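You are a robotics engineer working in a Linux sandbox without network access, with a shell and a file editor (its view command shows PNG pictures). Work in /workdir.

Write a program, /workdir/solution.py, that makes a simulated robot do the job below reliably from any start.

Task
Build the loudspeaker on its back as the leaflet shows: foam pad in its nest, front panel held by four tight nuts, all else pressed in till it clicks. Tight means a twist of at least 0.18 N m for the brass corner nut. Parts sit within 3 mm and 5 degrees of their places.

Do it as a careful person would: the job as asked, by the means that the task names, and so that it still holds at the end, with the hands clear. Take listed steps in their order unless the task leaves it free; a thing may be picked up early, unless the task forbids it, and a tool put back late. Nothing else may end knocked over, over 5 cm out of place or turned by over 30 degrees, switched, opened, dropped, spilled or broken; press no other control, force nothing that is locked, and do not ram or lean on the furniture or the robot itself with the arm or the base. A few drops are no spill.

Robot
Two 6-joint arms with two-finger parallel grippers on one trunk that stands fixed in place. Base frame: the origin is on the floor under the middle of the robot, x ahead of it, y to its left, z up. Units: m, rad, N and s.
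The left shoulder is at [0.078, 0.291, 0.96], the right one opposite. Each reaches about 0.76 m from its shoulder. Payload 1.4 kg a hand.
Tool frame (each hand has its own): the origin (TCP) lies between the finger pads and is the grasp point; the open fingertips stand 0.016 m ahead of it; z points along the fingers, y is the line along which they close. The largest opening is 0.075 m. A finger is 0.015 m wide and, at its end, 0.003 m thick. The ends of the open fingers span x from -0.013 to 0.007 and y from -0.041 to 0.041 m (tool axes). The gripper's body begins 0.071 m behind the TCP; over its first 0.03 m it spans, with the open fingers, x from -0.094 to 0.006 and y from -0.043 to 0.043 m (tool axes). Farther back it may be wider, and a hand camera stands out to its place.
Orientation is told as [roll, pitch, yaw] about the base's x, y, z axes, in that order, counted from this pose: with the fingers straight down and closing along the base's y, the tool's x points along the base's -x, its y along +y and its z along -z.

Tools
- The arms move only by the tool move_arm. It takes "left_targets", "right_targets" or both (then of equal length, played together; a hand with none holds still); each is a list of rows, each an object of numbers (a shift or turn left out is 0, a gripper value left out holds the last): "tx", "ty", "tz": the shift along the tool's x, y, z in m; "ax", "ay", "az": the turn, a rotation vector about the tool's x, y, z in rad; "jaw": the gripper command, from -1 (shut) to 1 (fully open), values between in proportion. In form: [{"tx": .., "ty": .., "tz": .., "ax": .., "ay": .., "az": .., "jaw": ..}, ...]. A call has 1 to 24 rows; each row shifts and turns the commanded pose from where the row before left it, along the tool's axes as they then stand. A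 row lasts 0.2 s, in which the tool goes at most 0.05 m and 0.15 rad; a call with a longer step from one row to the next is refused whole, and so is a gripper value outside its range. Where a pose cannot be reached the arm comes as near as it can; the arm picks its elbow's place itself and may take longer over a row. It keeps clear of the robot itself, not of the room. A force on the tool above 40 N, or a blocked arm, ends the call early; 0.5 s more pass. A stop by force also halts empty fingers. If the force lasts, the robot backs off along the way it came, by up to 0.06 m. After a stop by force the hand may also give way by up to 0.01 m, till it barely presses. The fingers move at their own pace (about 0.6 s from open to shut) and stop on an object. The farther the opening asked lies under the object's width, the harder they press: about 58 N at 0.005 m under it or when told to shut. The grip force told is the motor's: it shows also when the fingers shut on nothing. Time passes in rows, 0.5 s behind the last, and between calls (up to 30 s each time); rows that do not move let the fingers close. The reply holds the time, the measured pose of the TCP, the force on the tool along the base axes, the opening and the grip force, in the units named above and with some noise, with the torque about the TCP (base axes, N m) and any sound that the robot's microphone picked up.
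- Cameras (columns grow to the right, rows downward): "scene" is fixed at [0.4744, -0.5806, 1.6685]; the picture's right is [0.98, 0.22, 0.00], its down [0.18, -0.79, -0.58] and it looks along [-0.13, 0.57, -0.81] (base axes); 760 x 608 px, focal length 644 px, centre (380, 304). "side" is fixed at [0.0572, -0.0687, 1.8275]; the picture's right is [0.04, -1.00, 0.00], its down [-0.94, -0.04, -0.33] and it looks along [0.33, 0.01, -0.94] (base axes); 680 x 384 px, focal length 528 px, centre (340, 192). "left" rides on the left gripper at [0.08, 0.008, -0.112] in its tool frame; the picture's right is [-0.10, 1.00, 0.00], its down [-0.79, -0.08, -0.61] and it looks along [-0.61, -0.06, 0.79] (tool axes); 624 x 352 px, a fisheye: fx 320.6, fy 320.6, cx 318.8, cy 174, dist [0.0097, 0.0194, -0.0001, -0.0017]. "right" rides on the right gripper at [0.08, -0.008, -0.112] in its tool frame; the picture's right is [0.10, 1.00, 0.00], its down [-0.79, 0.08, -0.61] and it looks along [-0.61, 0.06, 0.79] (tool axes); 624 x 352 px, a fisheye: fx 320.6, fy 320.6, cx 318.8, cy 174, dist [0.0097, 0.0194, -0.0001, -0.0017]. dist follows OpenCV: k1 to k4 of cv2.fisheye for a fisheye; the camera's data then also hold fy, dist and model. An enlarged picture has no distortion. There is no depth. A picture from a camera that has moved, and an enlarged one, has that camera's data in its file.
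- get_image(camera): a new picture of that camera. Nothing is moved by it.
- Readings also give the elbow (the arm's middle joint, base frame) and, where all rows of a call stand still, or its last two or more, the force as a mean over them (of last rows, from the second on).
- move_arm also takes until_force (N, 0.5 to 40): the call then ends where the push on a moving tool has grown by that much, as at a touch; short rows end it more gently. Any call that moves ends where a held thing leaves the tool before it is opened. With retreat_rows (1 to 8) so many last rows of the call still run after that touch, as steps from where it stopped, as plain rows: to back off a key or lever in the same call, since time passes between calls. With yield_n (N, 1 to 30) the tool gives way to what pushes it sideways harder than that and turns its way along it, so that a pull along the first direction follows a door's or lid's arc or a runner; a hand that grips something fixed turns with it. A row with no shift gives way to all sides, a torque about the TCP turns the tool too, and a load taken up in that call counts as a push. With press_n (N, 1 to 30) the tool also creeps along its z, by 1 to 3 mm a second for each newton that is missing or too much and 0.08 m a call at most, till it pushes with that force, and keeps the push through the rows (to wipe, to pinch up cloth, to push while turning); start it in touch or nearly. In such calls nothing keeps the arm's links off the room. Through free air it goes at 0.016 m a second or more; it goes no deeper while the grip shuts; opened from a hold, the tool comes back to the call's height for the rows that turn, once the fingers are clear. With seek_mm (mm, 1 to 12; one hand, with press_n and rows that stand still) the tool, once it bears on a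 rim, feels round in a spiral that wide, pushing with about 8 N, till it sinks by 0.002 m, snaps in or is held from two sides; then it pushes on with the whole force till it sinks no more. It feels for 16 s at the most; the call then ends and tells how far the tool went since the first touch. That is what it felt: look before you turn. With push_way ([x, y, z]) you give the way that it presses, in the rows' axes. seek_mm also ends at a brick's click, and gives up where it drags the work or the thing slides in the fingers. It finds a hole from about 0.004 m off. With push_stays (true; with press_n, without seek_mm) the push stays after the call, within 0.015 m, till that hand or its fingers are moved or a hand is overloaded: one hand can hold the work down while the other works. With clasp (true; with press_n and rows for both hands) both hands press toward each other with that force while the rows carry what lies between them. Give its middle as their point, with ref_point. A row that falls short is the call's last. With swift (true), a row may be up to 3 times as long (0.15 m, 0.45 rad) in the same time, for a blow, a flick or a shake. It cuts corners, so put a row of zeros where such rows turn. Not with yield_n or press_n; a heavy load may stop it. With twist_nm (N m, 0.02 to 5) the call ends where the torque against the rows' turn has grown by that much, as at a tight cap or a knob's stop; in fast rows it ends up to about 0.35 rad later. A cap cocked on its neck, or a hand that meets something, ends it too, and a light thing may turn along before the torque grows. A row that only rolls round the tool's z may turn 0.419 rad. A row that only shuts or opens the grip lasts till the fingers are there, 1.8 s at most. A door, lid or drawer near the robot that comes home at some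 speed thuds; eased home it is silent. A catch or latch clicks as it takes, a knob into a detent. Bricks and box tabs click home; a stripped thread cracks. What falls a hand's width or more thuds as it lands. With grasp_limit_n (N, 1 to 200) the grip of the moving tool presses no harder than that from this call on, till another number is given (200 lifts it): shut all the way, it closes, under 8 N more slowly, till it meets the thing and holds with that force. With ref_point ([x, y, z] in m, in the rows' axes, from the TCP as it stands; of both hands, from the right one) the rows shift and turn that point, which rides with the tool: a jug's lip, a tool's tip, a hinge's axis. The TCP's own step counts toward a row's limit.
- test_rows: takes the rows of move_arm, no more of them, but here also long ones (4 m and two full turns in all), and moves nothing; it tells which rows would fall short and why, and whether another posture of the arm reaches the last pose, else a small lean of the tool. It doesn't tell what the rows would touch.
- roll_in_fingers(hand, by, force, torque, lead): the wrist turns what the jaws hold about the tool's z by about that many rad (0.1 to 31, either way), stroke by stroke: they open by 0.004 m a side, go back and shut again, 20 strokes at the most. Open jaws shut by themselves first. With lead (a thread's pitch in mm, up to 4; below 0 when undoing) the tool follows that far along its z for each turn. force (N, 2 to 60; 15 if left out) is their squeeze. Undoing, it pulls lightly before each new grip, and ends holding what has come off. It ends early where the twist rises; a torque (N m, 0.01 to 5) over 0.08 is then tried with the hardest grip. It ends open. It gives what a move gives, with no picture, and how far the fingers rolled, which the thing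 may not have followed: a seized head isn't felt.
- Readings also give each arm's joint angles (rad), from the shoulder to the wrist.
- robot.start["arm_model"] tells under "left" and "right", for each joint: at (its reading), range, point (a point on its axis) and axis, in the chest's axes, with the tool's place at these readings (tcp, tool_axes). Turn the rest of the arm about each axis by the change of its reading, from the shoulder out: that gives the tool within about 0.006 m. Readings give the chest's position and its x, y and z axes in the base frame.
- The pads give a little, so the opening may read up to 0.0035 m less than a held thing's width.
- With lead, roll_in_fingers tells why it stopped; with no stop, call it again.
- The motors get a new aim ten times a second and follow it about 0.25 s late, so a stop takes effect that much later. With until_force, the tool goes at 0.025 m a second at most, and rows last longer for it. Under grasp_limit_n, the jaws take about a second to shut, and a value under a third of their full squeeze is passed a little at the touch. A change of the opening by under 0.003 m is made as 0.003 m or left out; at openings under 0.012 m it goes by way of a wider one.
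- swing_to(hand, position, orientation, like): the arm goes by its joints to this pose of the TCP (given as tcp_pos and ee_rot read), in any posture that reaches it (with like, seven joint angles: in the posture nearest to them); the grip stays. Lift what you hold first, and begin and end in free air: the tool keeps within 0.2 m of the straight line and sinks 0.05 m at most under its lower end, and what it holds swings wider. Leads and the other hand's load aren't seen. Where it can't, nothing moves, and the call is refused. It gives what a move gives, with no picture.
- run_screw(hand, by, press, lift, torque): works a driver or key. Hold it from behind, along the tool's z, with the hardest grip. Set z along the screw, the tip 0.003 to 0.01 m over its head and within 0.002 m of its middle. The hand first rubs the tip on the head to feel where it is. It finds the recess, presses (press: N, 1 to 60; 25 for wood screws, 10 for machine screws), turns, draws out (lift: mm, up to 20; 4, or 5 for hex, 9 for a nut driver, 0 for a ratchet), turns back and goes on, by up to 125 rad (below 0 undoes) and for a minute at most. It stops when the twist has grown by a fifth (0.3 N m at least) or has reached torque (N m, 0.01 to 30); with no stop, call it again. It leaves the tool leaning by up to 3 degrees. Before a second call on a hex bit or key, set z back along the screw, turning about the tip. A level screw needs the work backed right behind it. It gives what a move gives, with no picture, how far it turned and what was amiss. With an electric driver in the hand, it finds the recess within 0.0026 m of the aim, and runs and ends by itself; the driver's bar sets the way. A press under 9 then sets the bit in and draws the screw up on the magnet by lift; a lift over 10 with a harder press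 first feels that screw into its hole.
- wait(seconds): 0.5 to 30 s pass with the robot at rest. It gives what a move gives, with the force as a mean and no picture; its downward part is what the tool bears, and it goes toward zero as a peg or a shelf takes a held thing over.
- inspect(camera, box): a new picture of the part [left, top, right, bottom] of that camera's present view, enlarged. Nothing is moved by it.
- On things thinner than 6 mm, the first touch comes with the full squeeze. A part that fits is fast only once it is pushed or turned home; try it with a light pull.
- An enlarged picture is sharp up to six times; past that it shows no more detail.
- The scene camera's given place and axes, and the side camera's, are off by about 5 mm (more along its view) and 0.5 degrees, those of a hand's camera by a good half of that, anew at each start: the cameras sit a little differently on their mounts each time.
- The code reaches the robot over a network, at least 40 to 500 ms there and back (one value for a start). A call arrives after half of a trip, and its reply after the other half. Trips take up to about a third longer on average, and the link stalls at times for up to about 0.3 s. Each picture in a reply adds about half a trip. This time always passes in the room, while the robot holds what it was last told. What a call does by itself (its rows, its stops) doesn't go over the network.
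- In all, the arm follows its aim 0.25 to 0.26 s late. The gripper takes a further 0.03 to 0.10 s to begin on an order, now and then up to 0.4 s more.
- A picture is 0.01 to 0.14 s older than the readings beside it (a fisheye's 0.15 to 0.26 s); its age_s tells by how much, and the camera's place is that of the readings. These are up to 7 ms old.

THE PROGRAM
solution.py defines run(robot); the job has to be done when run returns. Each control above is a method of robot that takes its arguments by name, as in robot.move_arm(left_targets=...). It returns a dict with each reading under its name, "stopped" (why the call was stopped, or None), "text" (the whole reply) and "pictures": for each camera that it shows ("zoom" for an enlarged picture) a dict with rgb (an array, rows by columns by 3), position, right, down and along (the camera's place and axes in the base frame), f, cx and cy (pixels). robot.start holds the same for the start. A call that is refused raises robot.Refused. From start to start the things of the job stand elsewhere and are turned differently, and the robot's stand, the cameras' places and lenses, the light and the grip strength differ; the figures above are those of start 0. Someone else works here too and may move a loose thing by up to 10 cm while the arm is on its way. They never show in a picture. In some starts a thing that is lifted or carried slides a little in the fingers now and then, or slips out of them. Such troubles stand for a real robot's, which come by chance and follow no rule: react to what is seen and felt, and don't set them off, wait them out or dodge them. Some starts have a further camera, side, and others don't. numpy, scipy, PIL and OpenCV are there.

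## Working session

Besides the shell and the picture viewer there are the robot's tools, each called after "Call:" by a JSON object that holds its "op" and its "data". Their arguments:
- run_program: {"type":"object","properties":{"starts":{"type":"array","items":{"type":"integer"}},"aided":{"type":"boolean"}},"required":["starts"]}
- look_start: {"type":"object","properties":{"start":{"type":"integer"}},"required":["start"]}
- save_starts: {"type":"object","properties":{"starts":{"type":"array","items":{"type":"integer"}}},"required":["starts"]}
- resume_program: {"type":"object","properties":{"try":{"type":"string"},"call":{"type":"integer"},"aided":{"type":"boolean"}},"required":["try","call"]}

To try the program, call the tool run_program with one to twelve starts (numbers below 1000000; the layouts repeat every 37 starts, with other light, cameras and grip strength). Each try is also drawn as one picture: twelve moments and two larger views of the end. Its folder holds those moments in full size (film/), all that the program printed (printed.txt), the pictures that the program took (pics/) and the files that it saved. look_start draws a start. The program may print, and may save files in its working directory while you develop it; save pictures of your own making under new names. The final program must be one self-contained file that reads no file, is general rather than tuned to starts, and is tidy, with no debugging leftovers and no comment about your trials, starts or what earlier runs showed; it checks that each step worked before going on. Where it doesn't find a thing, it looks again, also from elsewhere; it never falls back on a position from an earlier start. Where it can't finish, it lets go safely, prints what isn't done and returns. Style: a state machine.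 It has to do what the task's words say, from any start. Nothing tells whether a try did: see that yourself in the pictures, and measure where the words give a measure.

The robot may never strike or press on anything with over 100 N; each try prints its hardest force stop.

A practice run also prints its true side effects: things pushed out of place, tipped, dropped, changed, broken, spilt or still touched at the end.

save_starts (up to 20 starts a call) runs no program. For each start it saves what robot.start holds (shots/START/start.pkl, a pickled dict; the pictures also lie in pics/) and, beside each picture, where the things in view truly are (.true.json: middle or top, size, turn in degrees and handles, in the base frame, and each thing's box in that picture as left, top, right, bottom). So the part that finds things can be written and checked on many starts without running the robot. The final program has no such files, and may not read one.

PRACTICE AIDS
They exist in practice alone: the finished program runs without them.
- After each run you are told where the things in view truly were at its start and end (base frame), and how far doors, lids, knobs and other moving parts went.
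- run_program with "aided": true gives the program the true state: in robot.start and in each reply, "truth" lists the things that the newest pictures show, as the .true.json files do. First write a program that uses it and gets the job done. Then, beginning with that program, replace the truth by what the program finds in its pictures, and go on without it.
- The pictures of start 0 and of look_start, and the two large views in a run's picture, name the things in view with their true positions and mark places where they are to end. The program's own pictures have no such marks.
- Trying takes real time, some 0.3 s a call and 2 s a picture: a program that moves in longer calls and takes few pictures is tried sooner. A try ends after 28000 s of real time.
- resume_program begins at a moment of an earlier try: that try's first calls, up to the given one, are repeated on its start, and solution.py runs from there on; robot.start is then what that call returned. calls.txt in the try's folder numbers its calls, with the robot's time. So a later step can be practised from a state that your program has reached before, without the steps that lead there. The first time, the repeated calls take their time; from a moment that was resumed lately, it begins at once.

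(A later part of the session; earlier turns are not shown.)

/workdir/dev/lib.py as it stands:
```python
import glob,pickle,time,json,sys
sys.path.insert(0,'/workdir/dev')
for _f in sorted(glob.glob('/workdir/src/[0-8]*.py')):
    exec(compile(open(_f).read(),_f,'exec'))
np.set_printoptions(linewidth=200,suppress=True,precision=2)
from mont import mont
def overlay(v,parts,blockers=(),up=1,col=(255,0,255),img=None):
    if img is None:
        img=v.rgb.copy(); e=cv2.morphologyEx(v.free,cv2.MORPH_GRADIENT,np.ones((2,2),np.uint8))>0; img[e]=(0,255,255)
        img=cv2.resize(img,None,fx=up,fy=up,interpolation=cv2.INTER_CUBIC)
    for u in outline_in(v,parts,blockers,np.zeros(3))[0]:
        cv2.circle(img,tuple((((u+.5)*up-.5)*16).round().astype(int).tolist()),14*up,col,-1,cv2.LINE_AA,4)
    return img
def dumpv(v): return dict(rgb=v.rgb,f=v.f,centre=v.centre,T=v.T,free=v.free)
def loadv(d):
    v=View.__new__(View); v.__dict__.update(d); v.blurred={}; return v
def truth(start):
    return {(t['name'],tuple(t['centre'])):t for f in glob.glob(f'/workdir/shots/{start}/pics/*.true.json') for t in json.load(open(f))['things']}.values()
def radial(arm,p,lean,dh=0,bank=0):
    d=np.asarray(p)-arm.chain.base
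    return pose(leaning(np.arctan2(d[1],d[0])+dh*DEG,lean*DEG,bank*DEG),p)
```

View /workdir/view/m.png

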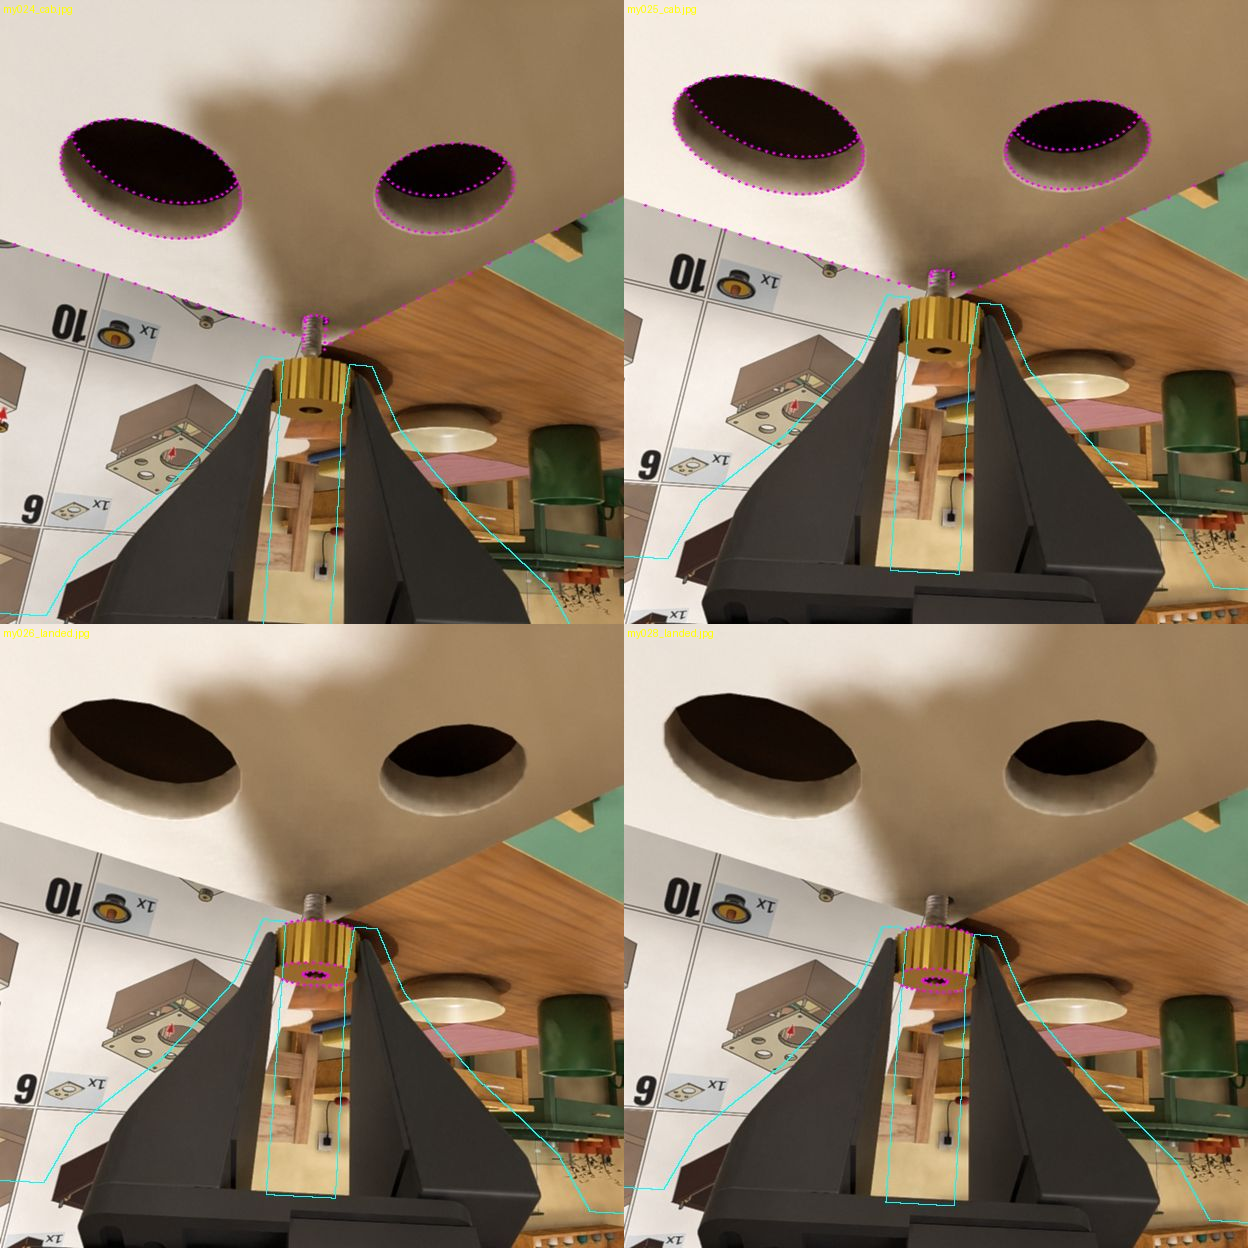

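```bash
cd /workdir && grep -E 'peck' runs/032_start10/log.txt | sed -n 1,36p | cut -c1-150; grep -E 'peck' runs/032_start11/log.txt | cut -c1-150; cat src/20_vision.py | sed -n 1,301p
```

```text
   peck -75/-6/-0 [0.7 -1.1 6.5] lag [1.6 28.0 2.3 12.0 10.9 1.2] want [1088.4 1442.1] rate [-341.5 -231.6 9.8 -59.1]
   peck 31/39/1 [0.6 1.5 11.0] lag [-0.2 27.6 1.0 12.7 16.3 1.9] want [625.4 1537.5] rate [-573.7 -366.4 -114.8 -3.6]
   peck 31/40/0 [3.5 3.2 11.2] lag [-0.5 27.0 3.3 10.3 15.5 1.5] want [609.2 1537.6] rate [-577.2 -369.3 -117.6 -3.5]
   peck 31/39/1 [2.6 2.8 11.1] lag [-0.2 27.3 4.2 4.4 15.6 1.7] want [608.6 1536.7] rate [-576.2 -368.3 -116.7 -3.6]
   peck 31/40/1 [4.2 3.7 11.3] lag [-0.3 27.9 1.7 10.7 16.3 1.6] want [604.1 1537.3] rate [-578.1 -370.2 -118.6 -3.6]
   peck 31/40/0 [3.5 3.3 11.2] lag [-0.7 27.3 3.7 7.1 14.8 0.5] want [606.4 1537.7] rate [-577.2 -369.3 -117.6 -3.4]
   peck 31/40/1 [2.9 3.1 10.8] lag [-0.5 26.4 4.8 4.5 15.2 1.5] want [607.1 1536.4] rate [-576.6 -368.6 -116.9 -3.6]
   peck 31/40/1 [5.3 3.9 10.8] lag [0.4 25.7 3.2 12.6 17.1 2.1] want [601.9 1537.6] rate [-579.2 -370.8 -119.3 -3.7]
   peck 31/40/1 [4.1 3.9 10.8] lag [0.5 25.7 3.4 12.0 18.7 2.2] want [606.7 1535.2] rate [-578.1 -369.9 -118.3 -4.3]
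   peck 31/39/0 [3.2 2.7 10.6] lag [-0.7 24.3 6.9 6.3 14.6 1.3] want [610.7 1539.0] rate [-576.6 -368.4 -116.7 -3.2]
   peck 31/40/1 [4.0 3.8 10.6] lag [-0.7 26.1 3.7 7.8 15.7 1.3] want [603.3 1536.9] rate [-577.9 -369.7 -118.1 -3.6]
   peck 31/40/1 [4.4 4.6 10.9] lag [-0.2 25.3 3.9 12.9 17.1 1.7] want [605.3 1534.0] rate [-578.7 -370.4 -118.8 -4.2]
   peck 30/40/0 [3.6 2.5 12.6] lag [-0.4 30.9 -0.1 11.7 14.4 0.7] want [609.6 1540.1] rate [-577.0 -369.8 -118.1 -3.0]
   peck 31/39/1 [0.2 1.2 10.8] lag [-0.1 29.7 -3.5 15.0 16.3 1.1] want [625.5 1537.9] rate [-573.3 -366.4 -114.8 -3.6]
   peck 31/40/0 [2.5 2.6 11.3] lag [-0.9 30.4 -4.2 18.2 14.1 0.3] want [615.5 1538.2] rate [-576.1 -369.0 -117.4 -3.3]
   peck 31/39/0 [1.0 1.7 11.0] lag [-0.9 33.0 -7.2 12.5 15.7 0.4] want [615.5 1539.8] rate [-574.3 -367.6 -116.0 -3.3]
   peck 31/40/1 [3.7 3.8 11.8] lag [0.4 30.0 -1.8 16.1 17.4 2.1] want [608.0 1534.0] rate [-577.8 -370.4 -118.8 -4.3]
   peck 31/41/1 [-0.1 1.0 11.3] lag [-0.4 26.4 -4.1 13.8 14.9 1.6] want [546.2 1536.3] rate [-573.2 -371.8 -121.2 -4.0]
   peck 31/42/1 [3.6 3.1 14.9] lag [-0.2 31.3 -2.9 14.8 16.3 1.5] want [529.8 1537.4] rate [-577.7 -376.5 -125.8 -4.0]
   peck 30/41/0 [-0.2 -0.4 10.9] lag [-0.6 25.2 -3.7 13.9 15.4 1.4] want [550.6 1544.0] rate [-572.4 -371.0 -120.3 -3.0]
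   peck 31/41/1 [2.9 2.6 12.2] lag [-0.1 26.7 -2.1 12.2 17.5 1.7] want [530.7 1538.5] rate [-576.7 -374.8 -124.2 -4.0]
   peck 30/41/1 [-0.3 0.3 11.0] lag [-0.3 26.9 -5.5 11.9 17.0 1.7] want [545.5 1540.4] rate [-572.6 -371.4 -120.7 -3.7]
   peck 30/41/0 [3.1 1.8 10.9] lag [0.3 26.0 -5.2 13.8 15.4 2.0] want [529.2 1539.2] rate [-576.5 -374.5 -124.0 -3.6]
   peck 31/42/1 [3.7 2.7 12.2] lag [0.1 28.6 -5.6 12.3 17.2 1.8] want [524.0 1539.0] rate [-577.4 -375.7 -125.1 -3.9]
   peck 30/41/0 [2.1 1.9 13.1] lag [-1.1 29.5 -6.5 18.8 12.0 0.9] want [538.6 1537.7] rate [-575.7 -374.6 -124.0 -3.4]
   peck 30/40/0 [-1.9 -1.3 10.9] lag [-0.9 25.7 -4.5 13.0 13.6 1.3] want [558.3 1542.4] rate [-570.4 -369.4 -118.7 -2.9]
   peck 31/41/1 [1.7 2.3 11.6] lag [-0.9 27.3 -7.5 19.5 14.2 1.1] want [537.9 1535.8] rate [-575.5 -374.0 -123.5 -3.9]
   peck 31/41/1 [0.4 1.7 13.6] lag [-0.4 29.0 -2.0 11.3 14.8 1.5] want [543.3 1534.2] rate [-574.1 -373.1 -122.3 -4.3]
   peck 30/40/0 [-2.6 -1.6 10.5] lag [-0.0 23.5 -2.0 13.1 15.4 2.0] want [563.8 1540.8] rate [-569.6 -368.4 -117.7 -3.4]
   peck 31/41/1 [0.2 1.1 10.6] lag [0.4 23.4 -0.8 10.1 15.2 2.2] want [543.5 1534.2] rate [-573.5 -371.6 -120.9 -4.3]
   peck 31/41/1 [1.6 2.5 11.0] lag [-1.3 26.2 -4.2 9.2 12.9 0.8] want [530.6 1534.9] rate [-575.5 -373.6 -123.0 -3.9]
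   peck 30/41/0 [3.8 2.7 10.5] lag [-1.3 22.7 0.2 7.8 11.5 0.8] want [523.5 1538.3] rate [-577.5 -374.8 -124.2 -3.2]
   peck 31/42/1 [4.2 5.3 12.4] lag [-1.6 27.1 -4.8 17.3 13.1 0.4] want [520.9 1530.0] rate [-579.3 -377.2 -126.7 -4.6]
   peck 30/39/1 [-2.6 -0.4 9.8] lag [0.1 36.3 -8.5 7.0 15.2 0.6] want [581.6 1539.1] rate [-570.8 -367.2 -116.1 -4.2]
   peck 31/40/1 [1.3 3.4 9.8] lag [-0.6 34.4 -5.3 5.9 14.4 -0.1] want [557.6 1533.5] rate [-576.3 -371.6 -120.6 -4.9]
   peck 31/41/1 [3.6 4.0 9.8] lag [-0.6 34.8 -8.9 13.1 16.2 0.6] want [550.4 1538.6] rate [-578.6 -373.8 -122.9 -4.4]
   peck 30/9/-1 [0.3 -0.8 6.1] lag [1.9 26.5 5.2 8.7 12.2 -2.3] want [1189.2 1605.0] rate [-447.0 -248.2 4.0 1.1]
   peck -15/35/2 [0.3 0.0 11.2] lag [0.2 38.0 -7.4 15.7 5.5 -0.8] want [745.1 1658.9] rate [-576.7 -360.5 -108.4 8.6]
   peck -15/35/1 [1.6 -0.6 10.6] lag [1.0 34.8 -3.3 14.2 7.6 0.1] want [740.0 1658.0] rate [-578.2 -361.4 -109.2 8.1]
   peck -15/35/2 [-0.4 1.1 5.9] lag [1.3 34.3 -17.9 21.0 5.8 -0.6] want [742.9 1659.7] rate [-575.6 -358.9 -106.6 8.7]
   peck 44/24/-0 [-1.8 -0.5 6.7] lag [-1.2 27.6 -0.5 8.0 10.0 0.2] want [942.6 1591.3] rate [-524.5 -315.4 -63.4 2.6]
   peck 30/43/-0 [-0.2 -0.2 6.5] lag [-0.2 25.6 11.8 2.5 12.1 -1.5] want [511.2 1541.9] rate [-611.8 -392.3 -140.5 -2.0]


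# ---------------------------------------------------------------- shapes and pictures

class Shape:
    """A thing as solids (which hide and collide) and outlines (which are fitted). Sizes go in as mm."""

    def __init__(self):
        self.solids, self.lines, self.circles, self.barrels = [], [], [], []

    def line(self, a, b):
        self.lines.append((np.array(a) * MM, np.array(b) * MM))
        return self

    def rect(self, low, high, z):
        corners = [(low[0], low[1], z), (high[0], low[1], z), (high[0], high[1], z), (low[0], high[1], z)]
        for i in range(4):
            self.line(corners[i - 1], corners[i])
        return self

    def circle(self, x, y, z, r):
        self.circles.append((np.array([x, y, z]) * MM, r * MM))
        return self

    def box(self, low, high, edges="", holes=()):
        """edges: t(op), s(ides), b(ottom)."""
        low, high = np.minimum(low, high), np.maximum(low, high)
        self.solids.append(("box", low * MM, high * MM, np.reshape(holes, (-1, 3)) * MM))
        for key, z in (("t", high[2]), ("b", low[2])):
            if key in edges:
                self.rect(low, high, z)
        if "s" in edges:
            for x in (low[0], high[0]):
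                for y in (low[1], high[1]):
                    self.line((x, y, low[2]), (x, y, high[2]))
        return self

    def cylinder(self, x, y, r, z0, z1, edges="", bore=0.0):
        """edges: as for a box, and T, B for the two ends of the bore."""
        holes = np.reshape([(x, y, bore)] if bore else [], (-1, 3))
        self.solids.append(("cylinder", np.array([x, y, z0]) * MM, np.array([r, r, z1]) * MM, holes * MM))
        for key, z, radius in (("t", z1, r), ("b", z0, r), ("T", z1, bore), ("B", z0, bore)):
            if key in edges:
                self.circle(x, y, z, radius)
        if "s" in edges:
            self.barrels.append((np.array([x, y]) * MM, r * MM, z0 * MM, z1 * MM))
        return self

    def hulls(self):
        """The corners of each solid, with its holes."""
        for kind, a, b, holes in self.solids:
            if kind == "box":
                yield np.array([(x, y, z) for z in (a[2], b[2]) for x in (a[0], b[0]) for y in (a[1], b[1])]), holes
            else:
                yield np.vstack([np.r_[a[:2], z] + b[0] * around(20) for z in (a[2], b[2])]), holes

    def corners(self):
        return np.vstack([corners for corners, _ in self.hulls()])

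    @cached_property
    def ball(self):
        """The middle and radius of a ball that holds all solids."""
        corners = self.corners()
        middle = (corners.min(0) + corners.max(0)) / 2
        return middle, np.linalg.norm(corners - middle, axis=1).max() + 2 * MM

    def outline(self, eye, pitch):
        """Points and tangents along all outlines as seen from the eye, `pitch` rad apart."""
        lines = list(self.lines)
        for centre, r, z0, z1 in self.barrels:
            d = eye[:2] - centre
            if np.linalg.norm(d) > r:
                for a in np.arctan2(d[1], d[0]) + np.array([1, -1]) * np.arccos(r / np.linalg.norm(d)):
                    p = centre + r * np.array([np.cos(a), np.sin(a)])
                    lines.append((np.r_[p, z0], np.r_[p, z1]))
        points, tangents = [np.zeros((0, 3))], [np.zeros((0, 3))]
        for a, b in lines:
            n = int(np.clip(np.linalg.norm(b - a) / (pitch * max(np.linalg.norm((a + b) / 2 - eye), 0.08)), 1, 40))
            points.append(a + np.outer((np.arange(n) + 0.5) / n, b - a))
            tangents.append(np.tile(unit(b - a), (n, 1)))
        for centre, r in self.circles:
            ring = around(int(np.clip(2 * np.pi * r / (pitch * np.linalg.norm(centre - eye)), 12, 80)))
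            points.append(centre + r * ring)
            tangents.append(np.cross(Z, ring))
        return np.vstack(points), np.vstack(tangents)

    def hides(self, eye, points, grow):
        d = points - eye
        d = np.where(np.abs(d) < 1e-9, 1e-9, d)
        hidden = np.zeros(len(points), bool)
        for kind, a, b, holes in self.solids:
            t0, t1 = (a - grow - eye) / d, (b + grow - eye) / d
            near, far = np.minimum(t0, t1), np.maximum(t0, t1)
            if kind == "box":
                near, far = near.max(1), far.min(1)
            else:
                o, flat = eye[:2] - a[:2], (d[:, :2] ** 2).sum(1)
                mid = -d[:, :2] @ o
                half = np.sqrt(np.maximum(mid * mid - flat * (o @ o - (b[0] + grow) ** 2), 0))
                near, far = np.maximum(near[:, 2], (mid - half) / flat), np.minimum(far[:, 2], (mid + half) / flat)
            near, far = np.maximum(near, 0), np.minimum(far, 1)
            hit = near < far
            for x, y, r in holes:
                hit &= np.maximum(*[np.linalg.norm(eye[:2] + t[:, None] * d[:, :2] - (x, y), axis=1)
                                    for t in (near, far)]) > r - grow
            hidden |= hit
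        return hidden


class View:
    """A pinhole picture with its camera's pose; `free` marks the pixels that the hands do not cover."""

    def __init__(self, picture):
        self.rgb = np.asarray(picture["rgb"])
        self.f, self.centre = picture["f"], np.array([picture["cx"], picture["cy"]]) - 0.5
        u, _, vt = np.linalg.svd(np.array([picture["right"], picture["down"], picture["along"]]).T)
        self.T = pose(u @ vt, picture["position"])
        self.free = np.ones(self.rgb.shape[:2], np.uint8)
        self.blurred = {}

    @property
    def eye(self):
        return self.T[:3, 3]

    def project(self, points):
        c = (np.asarray(points) - self.eye) @ self.T[:3, :3]
        return c[..., :2] / np.maximum(c[..., 2:], 1e-4) * self.f + self.centre

    def shows(self, points, rim=4):
        pixels = self.project(points)
        inside = (pixels > rim).all(-1) & (pixels < np.array(self.free.shape[::-1]) - rim - 1).all(-1)
        inside &= (points - self.eye) @ self.T[:3, 2] > 0.02
        inside[inside] = self.free[tuple(pixels[inside].round().astype(int).T[::-1])] > 0
        return inside

    def cover(self, hulls):
        for hull in hulls:
            if ((hull - self.eye) @ self.T[:3, 2] > 0.005).all():
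                corners = np.clip(self.project(hull), -9000, 9000).round().astype(np.int32)
                cv2.fillConvexPoly(self.free, cv2.convexHull(corners), 0)

    def cut(self, middle, radius, pitch=0.0):
        """The part of the view round a point, with pixels no finer than `pitch` m there."""
        size = np.array(self.free.shape[::-1])
        pixels = self.project(middle + radius * np.vstack([around(8), Z / 2, -Z / 2]))
        low = np.clip(pixels.min(0) - 8, 0, size - 16).astype(int)
        high = np.clip(pixels.max(0) + 8, low + 16, size).astype(int)
        part, window = copy(self), np.s_[low[1]:high[1], low[0]:high[0]]
        part.rgb, part.free, part.centre, part.blurred = self.rgb[window], self.free[window], self.centre - low, {}
        scale = np.linalg.norm(middle - self.eye) / max(self.f * pitch, 1e-9)
        if scale < 1:
            part.rgb = cv2.resize(part.rgb, None, fx=scale, fy=scale, interpolation=cv2.INTER_AREA)
            part.free = cv2.resize(part.free, None, fx=scale, fy=scale, interpolation=cv2.INTER_NEAREST)
            part.f, part.centre = self.f * scale, (part.centre + 0.5) * scale - 0.5
        return part

    def level(self, k):
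        if k not in self.blurred:
            self.blurred[k] = cv2.GaussianBlur(self.rgb.astype(np.float32), (0, 0), 0.8 * k)
        return self.blurred[k]


def sampled(image, pixels, mode=cv2.INTER_LINEAR):
    return cv2.remap(image, pixels.astype(np.float32), None, mode, borderMode=cv2.BORDER_REPLICATE)


def clear_of(eye, points, parts, blockers):
    """Which of the points can be seen from the eye, given the parts they lie on and other things round about."""
    seen = np.ones(len(points), bool)
    for things, grow in ((parts, -0.25 * MM), (blockers, 1.5 * MM)):
        for shape, T in [part for part in things if part[0].solids]:
            rays, centre = unit(points - eye), moved(T, shape.ball[0]) - eye
            index = np.flatnonzero(seen & (centre @ centre - (rays @ centre) ** 2 < shape.ball[1] ** 2))
            if len(index):
                back = inv(T)
                seen[index] = ~shape.hides(moved(back, eye), moved(back, points[index]), grow)
    return seen


def unhidden(view, points, parts, blockers):
    seen = view.shows(points)
    seen[seen] = clear_of(view.eye, points[seen], parts, blockers)
    return seen


def outlines(view, parts, spacing):
    """Points and tangents along the parts' outlines, so many pixels apart."""
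    found = [shape.outline(moved(inv(T), view.eye), spacing / min(view.f, 700)) for shape, T in parts]
    return (np.vstack([moved(T, points) for (points, _), (_, T) in zip(found, parts)]),
            np.vstack([tangents @ T[:3, :3].T for (_, tangents), (_, T) in zip(found, parts)]))


def outline_in(view, parts, blockers, pivot, spacing=7):
    """Visible outline points: their pixels, tangents and normals, and how a twist about the pivot shifts them."""
    points, tangents = outlines(view, parts, spacing)
    seen = unhidden(view, points, parts, blockers)
    points, tangents = points[seen], tangents[seen]
    pixels, c = view.project(points), (points - view.eye) @ view.T[:3, :3]
    along = unit(view.project(points + 1e-4 * tangents) - pixels)
    across = along[:, ::-1] * [-1, 1]
    slope = (np.c_[across, -(across * c[:, :2]).sum(1) / c[:, 2]] * view.f / c[:, 2:]) @ view.T[:3, :3].T
    return pixels, along, across, np.c_[slope, np.cross(points - pivot, slope)], points


def edges_across(view, pixels, along, across, k, reach):
    """Strength (0 to 1) and place of the picture's edges across each outline point, in steps of k pixels."""
    line = pixels[:, None] + (np.arange(-reach - 1, reach + 2) * k)[None, :, None] * across[:, None]
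    taps = [sampled(view.level(k), line + a * k * along[:, None]) for a in (-2, 0, 2)]
    colour = sum(taps) / 3
    step = np.linalg.norm(colour[:, 2:] - colour[:, :-2], axis=2)
    drift = np.linalg.norm(taps[2] - taps[0], axis=2)[:, 1:-1] / 2
    light = gaussian_filter1d(np.linalg.norm(colour, axis=2), 3, axis=1)[:, 1:-1]
    contrast = np.maximum(step - drift, 0) / (light + 60)
    left, mid, right = step[:, :-2], step[:, 1:-1], step[:, 2:]
    peak = np.pad((mid >= left) & (mid > right), ((0, 0), (1, 1)))
    between = np.pad(np.clip((left - right) / np.minimum(2 * (left - 2 * mid + right), -1e-6), -0.5, 0.5), ((0, 0), (1, 1)))
    peak &= (contrast > 0.02) & (sampled(view.free, line[:, 1:-1], cv2.INTER_NEAREST) > 0)
    return peak * contrast ** 2 / (contrast ** 2 + 0.07 ** 2), between + np.arange(-reach, reach + 1)


EDGE_TRUST = 0.15


def settle(J, strength, place, x, spent, widths):
    """Least squares on the linearised outline, each point drawn to the edges near it; x counts in spreads."""
    for width in widths:
        miss = place - (J @ x)[:, None]
        pull = strength * np.exp(-0.5 * (miss / width) ** 2)
        total = pull.sum(1)
        weight = total / (total + 0.15) * EDGE_TRUST / width ** 2
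        mean = (pull * miss).sum(1) / np.maximum(total, 1e-9)
        x = x + np.linalg.solve(J.T @ (J * weight[:, None]) + np.eye(len(x)), J.T @ (weight * mean) - x - spent)
    hits = (strength * np.exp(-0.5 * ((place - (J @ x)[:, None]) / 1.2) ** 2)).max(1)
    return x, hits, weight


def promising(J, strength, reach):
    """A few different twists that lay much of the outline on edges, by random search."""
    soft = gaussian_filter1d(maximum_filter1d(strength, 3, axis=1), 1.2, axis=1)
    soft[:, [0, -1]] = 0
    tries = RNG.normal(size=(2000, J.shape[1])) * RNG.uniform(0.4, 1.3, (2000, 1))
    for scatter in (0.25, 0.1, 0):
        worth = soft[np.arange(len(J)), np.clip((tries @ J.T + reach + 0.5).astype(int), 0, 2 * reach)].sum(1)
        tries = tries[np.argsort(0.5 * (tries ** 2).sum(1) - EDGE_TRUST * worth)[:40]]
        if scatter:
            tries = np.vstack([tries] + [tries + RNG.normal(size=tries.shape) * scatter for _ in range(25)])
    starts = [np.zeros(J.shape[1])]
    for x in tries:
        if len(starts) < 7 and all(np.abs(J @ (x - other)).mean() > 1.5 for other in starts):
            starts.append(x)
    return starts


def spreads(shifts=(), turns=()):
    """The twists that a fit may use, one column for each, as large as is usual."""
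    return np.array([np.r_[s, 0, 0, 0] for s in shifts] + [np.r_[0, 0, 0, w] for w in turns], float).T


Fit = namedtuple("Fit", "move score count information")


def fit(views, parts, pivot, twists, blockers=(), search=True):
    """Moves the parts together about the pivot, till their outlines lie on the edges in the pictures."""
    move, spent, spans = np.eye(4), np.zeros(twists.shape[1]), None
    for turn_no in range(6):
        now, centre = [(shape, move @ T) for shape, T in parts], moved(move, pivot)
        seen = [outline_in(view, now, blockers, centre) for view in views]
        if sum(len(o[0]) for o in seen) < 10:
            return Fit(np.eye(4), 0.0, 0, np.zeros((6, 6)))
        if spans is None:
            spans = [2.5 * np.percentile(np.linalg.norm(o[3] @ twists, axis=1), 75) if search and len(o[0]) else 6
                     for o in seen]
        steps = [int(np.clip(np.ceil(span / 24), 1, 6)) for span in spans]
        reach = int(np.clip(max(span / k for span, k in zip(spans, steps)) * 1.3 + 3, 7, 40))
        found = [edges_across(view, *o[:3], k, reach) + (o[3] / k,) for view, o, k in zip(views, seen, steps) if len(o[0])]
        strength, place, slopes = (np.vstack(column) for column in zip(*found))
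        J = slopes @ twists
        starts = promising(J, strength, reach) if search and turn_no == 0 else [0 * spent]
        widths = (3, 2.5, 2, 1.5, 1.2, 1, 1) if turn_no < 2 else (1.5, 1.2, 1, 1, 0.8, 0.8)
        x, hits, weight = max((settle(J, strength, place, x, spent, widths) for x in starts),
                              key=lambda s: 2 * EDGE_TRUST * s[1].sum() - 0.5 * ((s[0] + spent) ** 2).sum())
        spent, twist = spent + x, twists @ x
        move = pose(turn(twist[3:]), centre + twist[:3]) @ shift(-centre) @ move
        if turn_no and max(steps) == 1 and np.abs(J @ x).max() < 0.5:
            break
        spans = [min(span / 2.5, 8 * k) for span, k in zip(spans, steps)]
    return Fit(move, float(hits.mean()), len(hits), slopes.T @ (slopes * weight[:, None]))


def fit_hard(views, parts, pivot, twists, blockers=(), enough=0.68, tries=45):
    """As fit, but begins anew from other places till the outlines lie well."""
    best = fit(views, parts, pivot, twists, blockers)
    for attempt in range(tries):
        if best.score > enough:
            break
        twist = twists @ RNG.normal(size=twists.shape[1])
        start = pose(turn(twist[3:]), pivot + twist[:3]) @ shift(-pivot) if attempt % 3 else best.move
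        found = fit(views, [(shape, start @ T) for shape, T in parts], pivot, twists, blockers)
        if found.score > best.score and found.count > best.count / 2:
            best = found._replace(move=found.move @ start)
    return best
```

```bash
cd /workdir && cat src/50_scene.py; cat dev/d24.py | head -30; sed -n 1,201p src/55_find.py
```

```text
# ---------------------------------------------------------------- what stands where, and how to hold it

Grasps = namedtuple("Grasps", "G width cost")
Press = namedtuple("Press", "point opening ahead")
PAD_POINTS = [(-1, 6), (-1, 10), (2, 12), (-4, 12)]
FINGERTIP = np.array([6.5, 0, 16]) * MM


def pinches(points, headings, leans, width, cost=0.0, lowest=-np.inf):
    """Tool poses that put a point of the pads on a point of the part; `lowest` bounds the fingertips from below."""
    rows = np.array([(*p, h, lean, *pad) for p in points for h in headings for lean in leans for pad in PAD_POINTS], float)
    R = leaning(*(rows[:, 3:5].T * DEG))
    p = rows[:, :3] - np.einsum("nij,nj->ni", R[..., [0, 2]], rows[:, 5:])
    keep = (p[:, 2:] + R[:, 2, [0, 2]] @ np.array([(-6.5, 6.5), (14, 16)])).min(1) >= lowest
    return Grasps(pose(R, p * MM)[keep], np.full(keep.sum(), width * MM), cost + 0.06 * (rows[keep, 6] - 6))


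def joined(*grasps):
    return Grasps(*(np.concatenate(column) for column in zip(*grasps)))


class Kind:
    """A sort of part. Lengths go in as mm.

    turns: it looks the same after 1/turns of a turn about its axis (0: after any turn)
    entry: how far above its seat it first meets it;  short: how far above its seat it is let go
    lying: the tilt of its axis when it lies on its side
    press: a point of its top, and with what opening and how far ahead of that point the fingertips press it home
    """

    def __init__(self, name, shape, turns, grasps=None, entry=0.0, short=0.0, lying=0.0, weight=0.0, grip=200.0,
                 clicks=True, press=None):
        self.name, self.shape, self.turns, self.grasps = name, shape, turns, grasps
        self.entry, self.short, self.lying = entry * MM, short * MM, lying * DEG
        self.weight, self.grip, self.clicks, self.soft = weight, grip, clicks, grip < 10
        self.press = press and Press(*(np.array(value) * MM for value in press))
        self.corners = shape.corners()
        self.middle = np.array([0, 0, self.corners[:, 2].max() / 2])
        self.overturn = pose(turn(X * np.pi), 2 * self.middle)
        self.reach = np.linalg.norm(self.corners[:, :2], axis=1).max()
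        self.size = np.linalg.norm(self.corners - self.middle, axis=1).max()
        self.zoom = "close" if self.size < 0.04 else "normal" if self.size < 0.1 else "wide"
        self.skin = np.vstack([self.corners] + [grid(*np.linspace(a[:2], b[:2], 9).T, a[2:])
                                                for solid, a, b, _ in shape.solids if solid == "box"])

    def spins(self):
        count = self.turns or 24
        return spin(np.arange(count) * 2 * np.pi / count)


def make_kinds():
    leans, any_lean = range(-35, 56, 5), range(-135, 136, 5)

    def on_axis(heights, width, leans=leans, **options):
        return pinches([(0, 0, z) for z in heights], (0,), leans, width, **options)

    web = np.degrees(np.arctan2(44, 73))
    panel = joined(
        pinches([(30, 0, 5)], (90, -90), leans, 46.5, lowest=-7),
        pinches([(-36, 56.5, 5), (-36, -56.5, 5)], (0, 180), leans, 27, 0.8, lowest=-7),
        pinches([(-94.5, 0, 5)], (90, -90), leans, 31, 3.0, lowest=-7),
        *(pinches([(13.6, 29.9 * j, 5)], (web * j + 90, web * j - 90), leans, 30, 0.4, lowest=-7) for j in (1, -1)))
    crossover = pinches([(0, 16, 21)], range(0, 360, 10), leans, 28, lowest=11)
    foam = pinches([(x, 0, 17) for x in (-12, 0, 12)], (0, 180), leans, 50, lowest=8)
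    tube = joined(on_axis((10, 16), 24, any_lean), on_axis((34,), 30, any_lean))
    ring = pinches([(0, 46.5 * j, z) for j in (1, -1) for z in (6.5, 8)], (0,), leans, 9, lowest=2)
    return {kind.name: kind for kind in (
        Kind("cabinet", cabinet_shape(), 1),
        Kind("crossover", crossover_shape(), 1, crossover, entry=6, weight=0.8, press=((0, 9, 28), 0, 0)),
        Kind("capacitor", capacitor_shape(), 0, on_axis((10, 16, 21, 26), 16, any_lean), entry=6.3, lying=90,
             press=((0, 0, 32), 0, 0)),
        Kind("foam", foam_shape(), 2, foam, entry=7, grip=6, clicks=False, press=((0, 0, 26), 25, 0)),
        Kind("panel", panel_shape(), 1, panel, entry=STUD_TOP - RIM, weight=2.5, clicks=False, press=((25, 0, 9), 40, 0)),
        Kind("nut", nut_shape(), 0, on_axis((7, 9), 22.5, lowest=2), entry=STUD_TOP - FACE, short=6, weight=0.3, grip=30,
             clicks=False),
        Kind("tube", tube_shape(), 0, tube, entry=30, short=12, lying=84.3, grip=30, press=((0, 0, 39), 21.5, 0)),
        Kind("tweeter", tweeter_shape(), 0, on_axis((21, 23), 44, lowest=17), entry=15, weight=1.0,
             press=((0, 0, 25), 32, 0)),
        Kind("woofer", woofer_shape(), 0, on_axis((51, 54), 22, lowest=45.5), entry=41.3, weight=4.5,
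             press=((0, 0, 65), 0, 0)),
        Kind("ring", ring_shape(), 0, ring, entry=2, short=1, press=((0, 0, 9), 75, 21)))}


# The leaflet's steps in their order: a kind of part and its seat in the cabinet (mm).
LEAFLET = ([("crossover", (52, 0, FLOOR)), ("capacitor", (52, -19, 13.7)), ("foam", (-45, 0, FLOOR)), ("panel", (0, 0, RIM))]
           + [("nut", (*STUDS[i], FACE)) for i in (2, 0, 3, 1)] + [("tube", (37, y, 63)) for y in (-44, 44)]
           + [("tweeter", (70, 0, 78)), ("woofer", (-36, 0, 51.7)), ("ring", (-36, 0, 97.5))])


class Thing:
    """A part on the table. `seated`: it has gone into the cabinet; `up`: the evidence that its top end is truly its top."""

    def __init__(self, kind, T, seated=False):
        self.kind, self.T, self.seated, self.up = kind, T, seated, 0.0
        self.failures = self.misses = 0

    @property
    def part(self):
        return self.kind.shape, self.T

    @property
    def middle(self):
        return moved(self.T, self.kind.middle)

    def update(self, T):
        """Takes a new pose; of those that look the same, the one nearest to the old."""
        if self.kind.name == "capacitor" and T[:3, 2] @ self.T[:3, 2] < 0:
            T = T @ self.kind.overturn
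        if self.kind.turns:
            self.T = max(T @ self.kind.spins(), key=lambda same: same[:3, 0] @ self.T[:3, 0])
        else:
            self.T = pose(swing(self.T[:3, 2], T[:3, 2]) @ self.T[:3, :3], T[:3, 3])

    def flip(self):
        self.T, self.up = self.T @ self.kind.overturn, -self.up


class Relief:
    """The heights of everything on the table, to tell how clear of it a hand is."""
    ORIGIN, SIZE, MARGINS, UNIT = np.array([0, -0.7]), (850, 1400), (0, 2, 4, 7, 12, 18), 1e-4

    def __init__(self, board, parts):
        self.ground = np.full(self.SIZE, (board[2, 3] - BOARD_THICKNESS * MM) / self.UNIT, np.int16)
        self.stamp(self.ground, Shape().box((*BOARD_HALF, -10), (-BOARD_HALF[0], -BOARD_HALF[1], 0)), board)
        self.layers = [np.zeros(self.SIZE, np.int16)]
        for shape, T in parts:
            self.stamp(self.layers[0], shape, T)
        for inner, outer in zip(self.MARGINS, self.MARGINS[1:]):
            disc = cv2.getStructuringElement(cv2.MORPH_ELLIPSE, (2 * (outer - inner) + 1,) * 2)
            self.layers.append(cv2.dilate(self.layers[-1], disc))

    def cells(self, points):
        return np.clip(((points[..., :2] - self.ORIGIN) / MM + 0.5).astype(int), 0, np.array(self.SIZE) - 1)

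    def stamp(self, heights, shape, T):
        for corners, holes in shape.hulls():
            corners = moved(T, corners)
            cells = self.cells(corners)
            low, high = cells.min(0), cells.max(0) + 1
            mask = np.zeros(high - low, np.uint8)
            cv2.fillConvexPoly(mask, cv2.convexHull((cells - low)[:, ::-1].astype(np.int32)), 1)
            for x, y, r in holes if abs(T[2, 2]) > 0.99 else ():
                centre = self.cells(moved(T, [x, y, 0])) - low
                cv2.circle(mask, (int(centre[1]), int(centre[0])), int(r / MM), 0, -1)
            patch = heights[low[0]:high[0], low[1]:high[1]]
            patch[mask > 0] = np.maximum(patch[mask > 0], corners[:, 2].max() / self.UNIT)

    def height(self, points, layer=0):
        i, j = np.moveaxis(self.cells(np.asarray(points)), -1, 0)
        return np.maximum(self.ground[i, j], self.layers[layer][i, j]) * self.UNIT

    def clearance(self, poses, points):
        """For each pose: how far the points stay from the things, and how far above the table or board."""
        result = np.zeros((2, len(poses)))
        for first in range(0, len(poses), 200):
            some = poses[first:first + 200]
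            world = points @ np.swapaxes(some[:, :3, :3], 1, 2) + some[:, None, :3, 3]
            index, z = self.cells(world) @ (self.SIZE[1], 1), world[..., 2]
            clear = np.max([np.minimum(z - layer.take(index) * self.UNIT, (margin + 0.5) * MM)
                            for margin, layer in zip(self.MARGINS, self.layers)], 0)
            result[:, first:first + 200] = clear.min(1), (z - self.ground.take(index) * self.UNIT).min(1)
        return result


class Scene:
    def __init__(self, kinds, board):
        self.kinds, self.board, self.board_shape = kinds, board, board_shape()
        self.cabinet = Thing(kinds["cabinet"], board, seated=True)
        self.panel = Thing(kinds["panel"], board @ shift(np.array(PANEL_REST) * MM))
        self.things = [self.cabinet, self.panel]
        self.trunk, self.leaflet = (trunk_shape(), np.eye(4)), (leaflet_shape(), board)

    def loose(self, name):
        return [thing for thing in self.things if thing.kind.name == name and not thing.seated]

    def add(self, kind, T):
        thing = self.panel if kind is self.panel.kind else Thing(kind, T)
        thing.T = T
        self.things.append(thing)

    def under(self, point, kind):
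        """The place on the ground under a point."""
        return np.r_[point[:2], self.ground(point, kind)]

    @property
    def assembly(self):
        return [thing for thing in self.things if thing.seated]

    def move_assembly(self, T):
        """Sets the cabinet, with all that is in it, level on the board at about T."""
        move = shift(T[0, 3], T[1, 3], self.board[2, 3]) @ spin(yaw_of(T)) @ inv(self.cabinet.T)
        for thing in self.assembly:
            thing.T = move @ thing.T

    def parts(self, *without):
        return [thing.part for thing in self.things if thing not in without] + [(self.board_shape, self.board)]

    def relief(self, *without):
        return Relief(self.board, self.parts(*without) + [self.trunk, self.leaflet])

    def ground(self, points, kind=None):
        """The height of the surface that a part would rest on at each point."""
        surfaces = [(self.board, BOARD_HALF, 0)]
        if kind is self.panel.kind:
            surfaces += [(self.board, BOARD_HALF, PANEL_REST[2]), (self.cabinet.T, (110, 70), RIM)]
        elif kind is not self.cabinet.kind:
            surfaces += [(self.cabinet.T, (110, 70), FLOOR), (self.panel.T, (110, 70), FACE - RIM)]
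        height = np.full(np.shape(points)[:-1], self.board[2, 3] - BOARD_THICKNESS * MM)
        for T, half, top in surfaces:
            over = (np.abs(moved(inv(T), points)[..., :2]) < np.array(half) * MM).all(-1)
            height = np.where(over, np.maximum(height, T[2, 3] + top * MM), height)
        return height

    def dropped(self, kind, T, tilted=False):
        """The part lowered till it rests on the ground under its middle or, if tilted, under any corner."""
        corners = moved(T, kind.corners)
        return shift(0, 0, (self.ground(corners if tilted else moved(T, kind.middle), kind) - corners[:, 2]).max()) @ T
from lib import *
def unpack(d):
    v=View.__new__(View); v.rgb=cv2.imdecode(d['png'],cv2.IMREAD_COLOR); v.free=cv2.imdecode(d['free'],cv2.IMREAD_GRAYSCALE); v.f=d['f']; v.centre=d['centre']; v.T=d['T'].copy(); v.blurred={}; return v
def data(s): return pickle.load(open(glob.glob(f'/workdir/runs/024_start{s}/data.pkl')[0],'rb'))


# ---------------------------------------------------------------- finding things in pictures

BINS, UNSEEN, OUTLINE_ERROR = 8, 0.25, 0.15 * MM
# Colours as log(red / green) and log(blue / green), with their spread.
GREY, BLUE, DARK_GREEN = (0.02, -0.03, 0.11), (-0.4, 0.55, 0.3), (-0.85, -0.6, 0.3)
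BRASS, YELLOW, PALE_YELLOW = (0.17, -0.85, 0.28), (0.12, -0.9, 0.17), (0.07, -0.59, 0.12)
GLARE, WOOD, GROUND = (0.02, -0.2, 0.14), (0.25, -0.5, 0.25), [(-0.27, -0.28, 0.12), (0.42, -0.65, 0.2)]
# What a part shows, however it is turned: rings (radius and height in mm) and the colours to be seen there.
LOOKS = {"crossover": [(19, 4, [DARK_GREEN, GREY]), (10, 4, [DARK_GREEN, GREY]), (26, 4, [DARK_GREEN])],
         "capacitor": [(3, 8, [BLUE])], "foam": [(17, 22, [PALE_YELLOW])], "panel": [(60, 23, [GREY])],
         "nut": [(7, 10, [BRASS, PALE_YELLOW, GLARE])], "tube": [(7, 14, [GREY])], "tweeter": [(16, 20, [GREY])],
         "woofer": [(25, 42, [YELLOW]), (45, 44, [GREY])], "ring": [(46.5, 8, [GREY])],
         "cabinet": [(45, 10, [WOOD, GREY])]}


def hue(rgb):
    rgb = rgb.astype(np.float32) + 6
    return np.log(rgb[..., [0, 2]] / rgb[..., [1]])


def edge_field(view):
    """For each direction and pixel: how plainly an edge with that normal passes within a pixel."""
    image = view.level(1)
    gx, gy = (cv2.Sobel(image, cv2.CV_32F, *order) / 4 for order in ((1, 0), (0, 1)))
    xx, yy, xy = (gx * gx).sum(2), (gy * gy).sum(2), (gx * gy).sum(2)
    contrast = (xx + yy) / (cv2.blur(np.linalg.norm(image, axis=2), (5, 5)) + 60) ** 2
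    strength, angle = contrast / (contrast + 0.1 ** 2), np.arctan2(2 * xy, xx - yy) / 2
    field = np.array([strength * np.cos(angle - k * np.pi / BINS) ** 12 for k in range(BINS)], np.float32)
    for layer in field:
        layer[:] = np.maximum(layer - cv2.blur(layer, (9, 9)) / 2, 0)
        layer[:] = cv2.GaussianBlur(cv2.dilate(layer, np.ones((3, 3))), (0, 0), 1)
    field[:, view.free == 0] = field[:, [0, -1]] = field[:, :, [0, -1]] = UNSEEN
    return field


def agreement(view, field, parts, offsets, blockers=(), spacing=5):
    """How well the parts' outlines lie on edges, for each offset of the parts."""
    points, tangents = outlines(view, parts, spacing)
    seen = clear_of(view.eye, points, parts, blockers)
    if seen.sum() < 8:
        return np.full(len(offsets), UNSEEN)
    points, tangents = points[seen], tangents[seen]
    dx, dy = (view.project(points + 1e-4 * tangents) - view.project(points)).T
    bins = np.round(np.arctan2(dx, -dy) / np.pi * BINS).astype(int) % BINS
    a, b = (((points - view.eye) @ view.T[:3, :3]).T.astype(np.float32), (offsets @ view.T[:3, :3]).T.astype(np.float32))
    scale = np.float32(view.f) / np.maximum(a[2] + b[2][:, None], 0.01)
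    u, v = (np.clip((a[k] + b[k][:, None]) * scale + np.float32(view.centre[k] + 0.5), 0, field.shape[2 - k] - 1).astype(int)
            for k in (0, 1))
    return field[bins, v, u].mean(1)


def find_board(views, kinds, tilt):
    """The pose of the board with the cabinet and the panel on it, and how well it fits the best view."""
    def parts(T):
        return [(board_shape(), T), (kinds["cabinet"].shape, T), (kinds["panel"].shape, T @ shift(np.array(PANEL_REST) * MM))]

    middle, best = np.array([0.43, 0, 0.77]), (0.0, None)
    offsets = grid(np.arange(-0.2, 0.2, 0.01), np.arange(-0.22, 0.22, 0.01), (-0.04, -0.02, 0, 0.02, 0.04))
    for view in views:
        small = view.cut(middle, 0.7, 0.005)
        field = edge_field(small)
        turned = [shift(middle) @ spin(yaw * DEG) for yaw in range(-24, 25, 3)]
        worth = np.array([agreement(small, field, parts(T), offsets, spacing=6) for T in turned])
        for _ in range(3):
            i, j = np.unravel_index(worth.argmax(), worth.shape)
            worth[:, np.linalg.norm(offsets - offsets[j], axis=1) < 0.045] = 0
            T = shift(offsets[j]) @ turned[i]
            found = fit([view], parts(T), T[:3, 3], spreads(np.diag([0.008, 0.008, 0.015]), np.diag([tilt, tilt, 0.03])))
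            T = found.move @ T
            if found.count > 100 and found.score > best[0]:
                best = found.score, shift(T[:3, 3]) @ spin(yaw_of(T))
        view.blurred.clear()
    return best


def likeness(views, kind, spots, blockers):
    """For each spot: how plainly the views show the part's colours there, with the board's or the table's round about."""
    total, seen = np.zeros(len(spots)), np.full(len(spots), 0.5)
    rings = LOOKS[kind.name] + [(kind.reach / MM + 16, 0, GROUND)]
    for view in views:
        index = np.flatnonzero(unhidden(view, spots + rings[0][1] * MM * Z, [], blockers))
        colours, worth = hue(cv2.GaussianBlur(view.rgb, (0, 0), 1)), []
        for radius, height, hues in rings:
            like = np.max([np.exp(-0.5 * ((colours - np.float32(h[:2])) ** 2).sum(2) / h[2] ** 2) for h in hues], 0)
            pixels = view.project(spots[index, None] + (radius * around(8) + height * Z) * MM)
            u, v = np.moveaxis(np.clip(pixels + 0.5, 0, np.array(like.shape[::-1]) - 1).astype(int), -1, 0)
            worth.append(like[v, u].mean(1))
        total[index] += np.prod(worth[:-1], 0) ** (1 / len(worth[:-1])) * np.minimum(worth[-1] / 0.5, 1)
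        seen[index] += 1
    return total / seen


def rests(kind, tilted):
    """The ways in which a part may rest, turned about its middle."""
    count = int(2 * np.pi * np.linalg.norm(kind.corners - kind.middle, axis=1).max() / 0.006)
    yaws = spin(np.arange(count) * 2 * np.pi / count)
    standing = yaws[:count // kind.turns + 1] if kind.turns else yaws[:1]
    if tilted:
        tilts = [pose(turn(axis * angle * DEG)) for axis in around(8) for angle in ((18,) if kind.turns else (18, 38))]
        poses = [tilt @ T for tilt in tilts for T in standing]
        lying = (kind.lying - 18 * DEG, kind.lying + 18 * DEG)
    else:
        poses, lying = list(standing) + [pose(turn(X * np.pi))] * (kind.name == "tube"), (kind.lying,)
    if kind.lying:
        poses += [T @ pose(turn(Y * angle)) for T in yaws for angle in lying]
    return [T @ shift(-kind.middle) for T in poses]


Sighting = namedtuple("Sighting", "T score")


def refine(views, kind, T, blockers, size, lift=0.0007, tilt=0.01):
    """Fits a part near a pose, within about these spreads."""
    middle = moved(T, kind.middle)
    twists = spreads(np.diag([size, size, lift]), np.diag([tilt, tilt, min(size / kind.reach, 0.15)]))
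    found = fit([view.cut(middle, kind.size + 4 * size + 0.004) for view in views], [(kind.shape, T)], middle, twists, blockers)
    return Sighting(found.move @ T, found.score if found.count > 20 else 0.0)


def track(view, thing, blockers, pivot, shifts, turns):
    """Fits a part that may have moved by these spreads (one in each row) or, if that fits plainly better, by more."""
    part = view.cut(thing.middle, thing.kind.size + 0.025)
    near, far = (fit([part], [thing.part], pivot, spreads(scale * shifts, scale * turns), blockers) for scale in (1, 4))
    found, scale = (far, 4) if far.score > near.score + 0.05 and far.count > 0.8 * near.count else (near, 1)
    # A part's apparent size tells its distance only roughly, so what was known before counts along the line of sight.
    sight, firmness = thing.middle - view.eye, np.linalg.inv(scale ** 2 * shifts.T @ shifts)
    step = moved(found.move, pivot) - pivot
    back = sight @ firmness @ step / (sight @ firmness @ sight + (thing.kind.size / OUTLINE_ERROR) ** 2)
    return Sighting(shift(-back * sight) @ found.move @ thing.T, found.score if found.count > 15 else 0.0)


def silver_end(view, capacitor, blockers):
    """Evidence that the capacitor's top end is the silver one (above 0) or the plain blue one (below 0)."""
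    evidence = 0.0
    for sign, z in ((1, 32), (-1, 0)):
        points = moved(capacitor.T, (np.vstack([2 * around(4), 4 * around(8)]) + z * Z) * MM)
        facing = sign * capacitor.T[:3, 2] @ unit(view.eye - points.mean(0))
        if facing > 0.5 and unhidden(view, points, [], blockers).mean() > 0.9:
            blue = np.median(hue(sampled(view.level(1), view.project(points)[None]))[..., 1])
            evidence += sign * facing * np.clip((0.18 - blue) / 0.15, -1, 1)
    return evidence


def locate(views, scene, kind, spot, radius, blockers, enough=0.6, tilts=(False, True)):
    """The best pose of a part that rests near a spot, however it is turned."""
    small = [view.cut(spot + 0.015 * Z, kind.size + radius + 0.006, 0.0008) for view in views]
    fields = [edge_field(view) for view in small]
    steps = np.arange(-radius, radius + 1e-4, 0.002)
    offsets, best = grid(steps, steps), Sighting(None, 0.0)
    for tilted in tilts:
        poses = [scene.dropped(kind, shift(spot) @ T, tilted) for T in rests(kind, tilted)]
        worth = np.array([sum(agreement(view, field, [(kind.shape, T)], offsets, blockers)
                              for view, field in zip(small, fields)) for T in poses])
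        for i in np.argsort(-worth.max(1))[:3]:
            T = scene.dropped(kind, shift(offsets[worth[i].argmax()]) @ poses[i], tilted)
            found = [refine(views, kind, T, blockers, 0.002, 0.0007 if True in tilts else 0.0015)]
            if True in tilts:
                loose = refine(views, kind, found[0].T, blockers, 0.002, 0.004, 0.15)
                found.append(loose._replace(score=loose.score - 0.04))
            best = max(best, *found, key=lambda sighting: sighting.score)
        if best.score > enough:
            break
    return best


def best_views(views, spot, blockers, count):
    """The views from different places that show most of the surroundings of a spot, the sharpest first."""
    points, chosen = spot + 0.012 * Z + 0.022 * around(8), []
    worth = [unhidden(view, points, [], blockers).mean() ** 3 * min(view.f / np.linalg.norm(view.eye - spot), 2000)
             * unit(view.eye - spot)[2] for view in views]
    for i in np.argsort(worth)[::-1]:
        if worth[i] > 100 and all(np.linalg.norm(views[i].eye - other.eye) > 0.03 for other in chosen):
            chosen.append(views[i])
    return chosen[:count]


def search(views, scene, kind, wanted, others):
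    """Looks all over the table for so many parts of a kind; the likeliest come first."""
    blockers = [thing.part for thing in others]
    spots = moved(scene.board, grid(np.arange(-0.26, 0.27, 0.005), np.arange(-0.56, 0.56, 0.005)))
    spots[:, 2] = scene.ground(spots, kind)
    spots = spots[Relief(scene.board, blockers + [scene.leaflet]).height(spots, 3) < spots[:, 2] + 0.003]
    colour, found = likeness(views, kind, spots, blockers), []
    unsearched = colour.copy()
    for _ in range(3 * wanted + 3):
        spot = spots[unsearched.argmax()]
        chosen = best_views(views, spot, blockers, 3)
        if unsearched.max() < max(0.08, 0.3 * colour.max()):
            break
        unsearched[np.linalg.norm(spots - spot, axis=1) < max(0.02, kind.reach / 2)] = 0
        T, score = locate(chosen, scene, kind, spot, 0.012, blockers, 0.35) if chosen else (None, 0)
        if score > 0.25:
            under = np.linalg.norm((spots - moved(T, kind.middle))[:, :2], axis=1) < 0.007
            found.append(Sighting(T, (score + colour[under].max(initial=0)) / 2))
    kept = []
    for sighting in sorted(found, key=lambda s: -s.score):
        if all(np.linalg.norm(moved(sighting.T, kind.middle) - moved(other.T, kind.middle)) > 0.018 for other in kept):
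            kept.append(sighting)
    return kept
```

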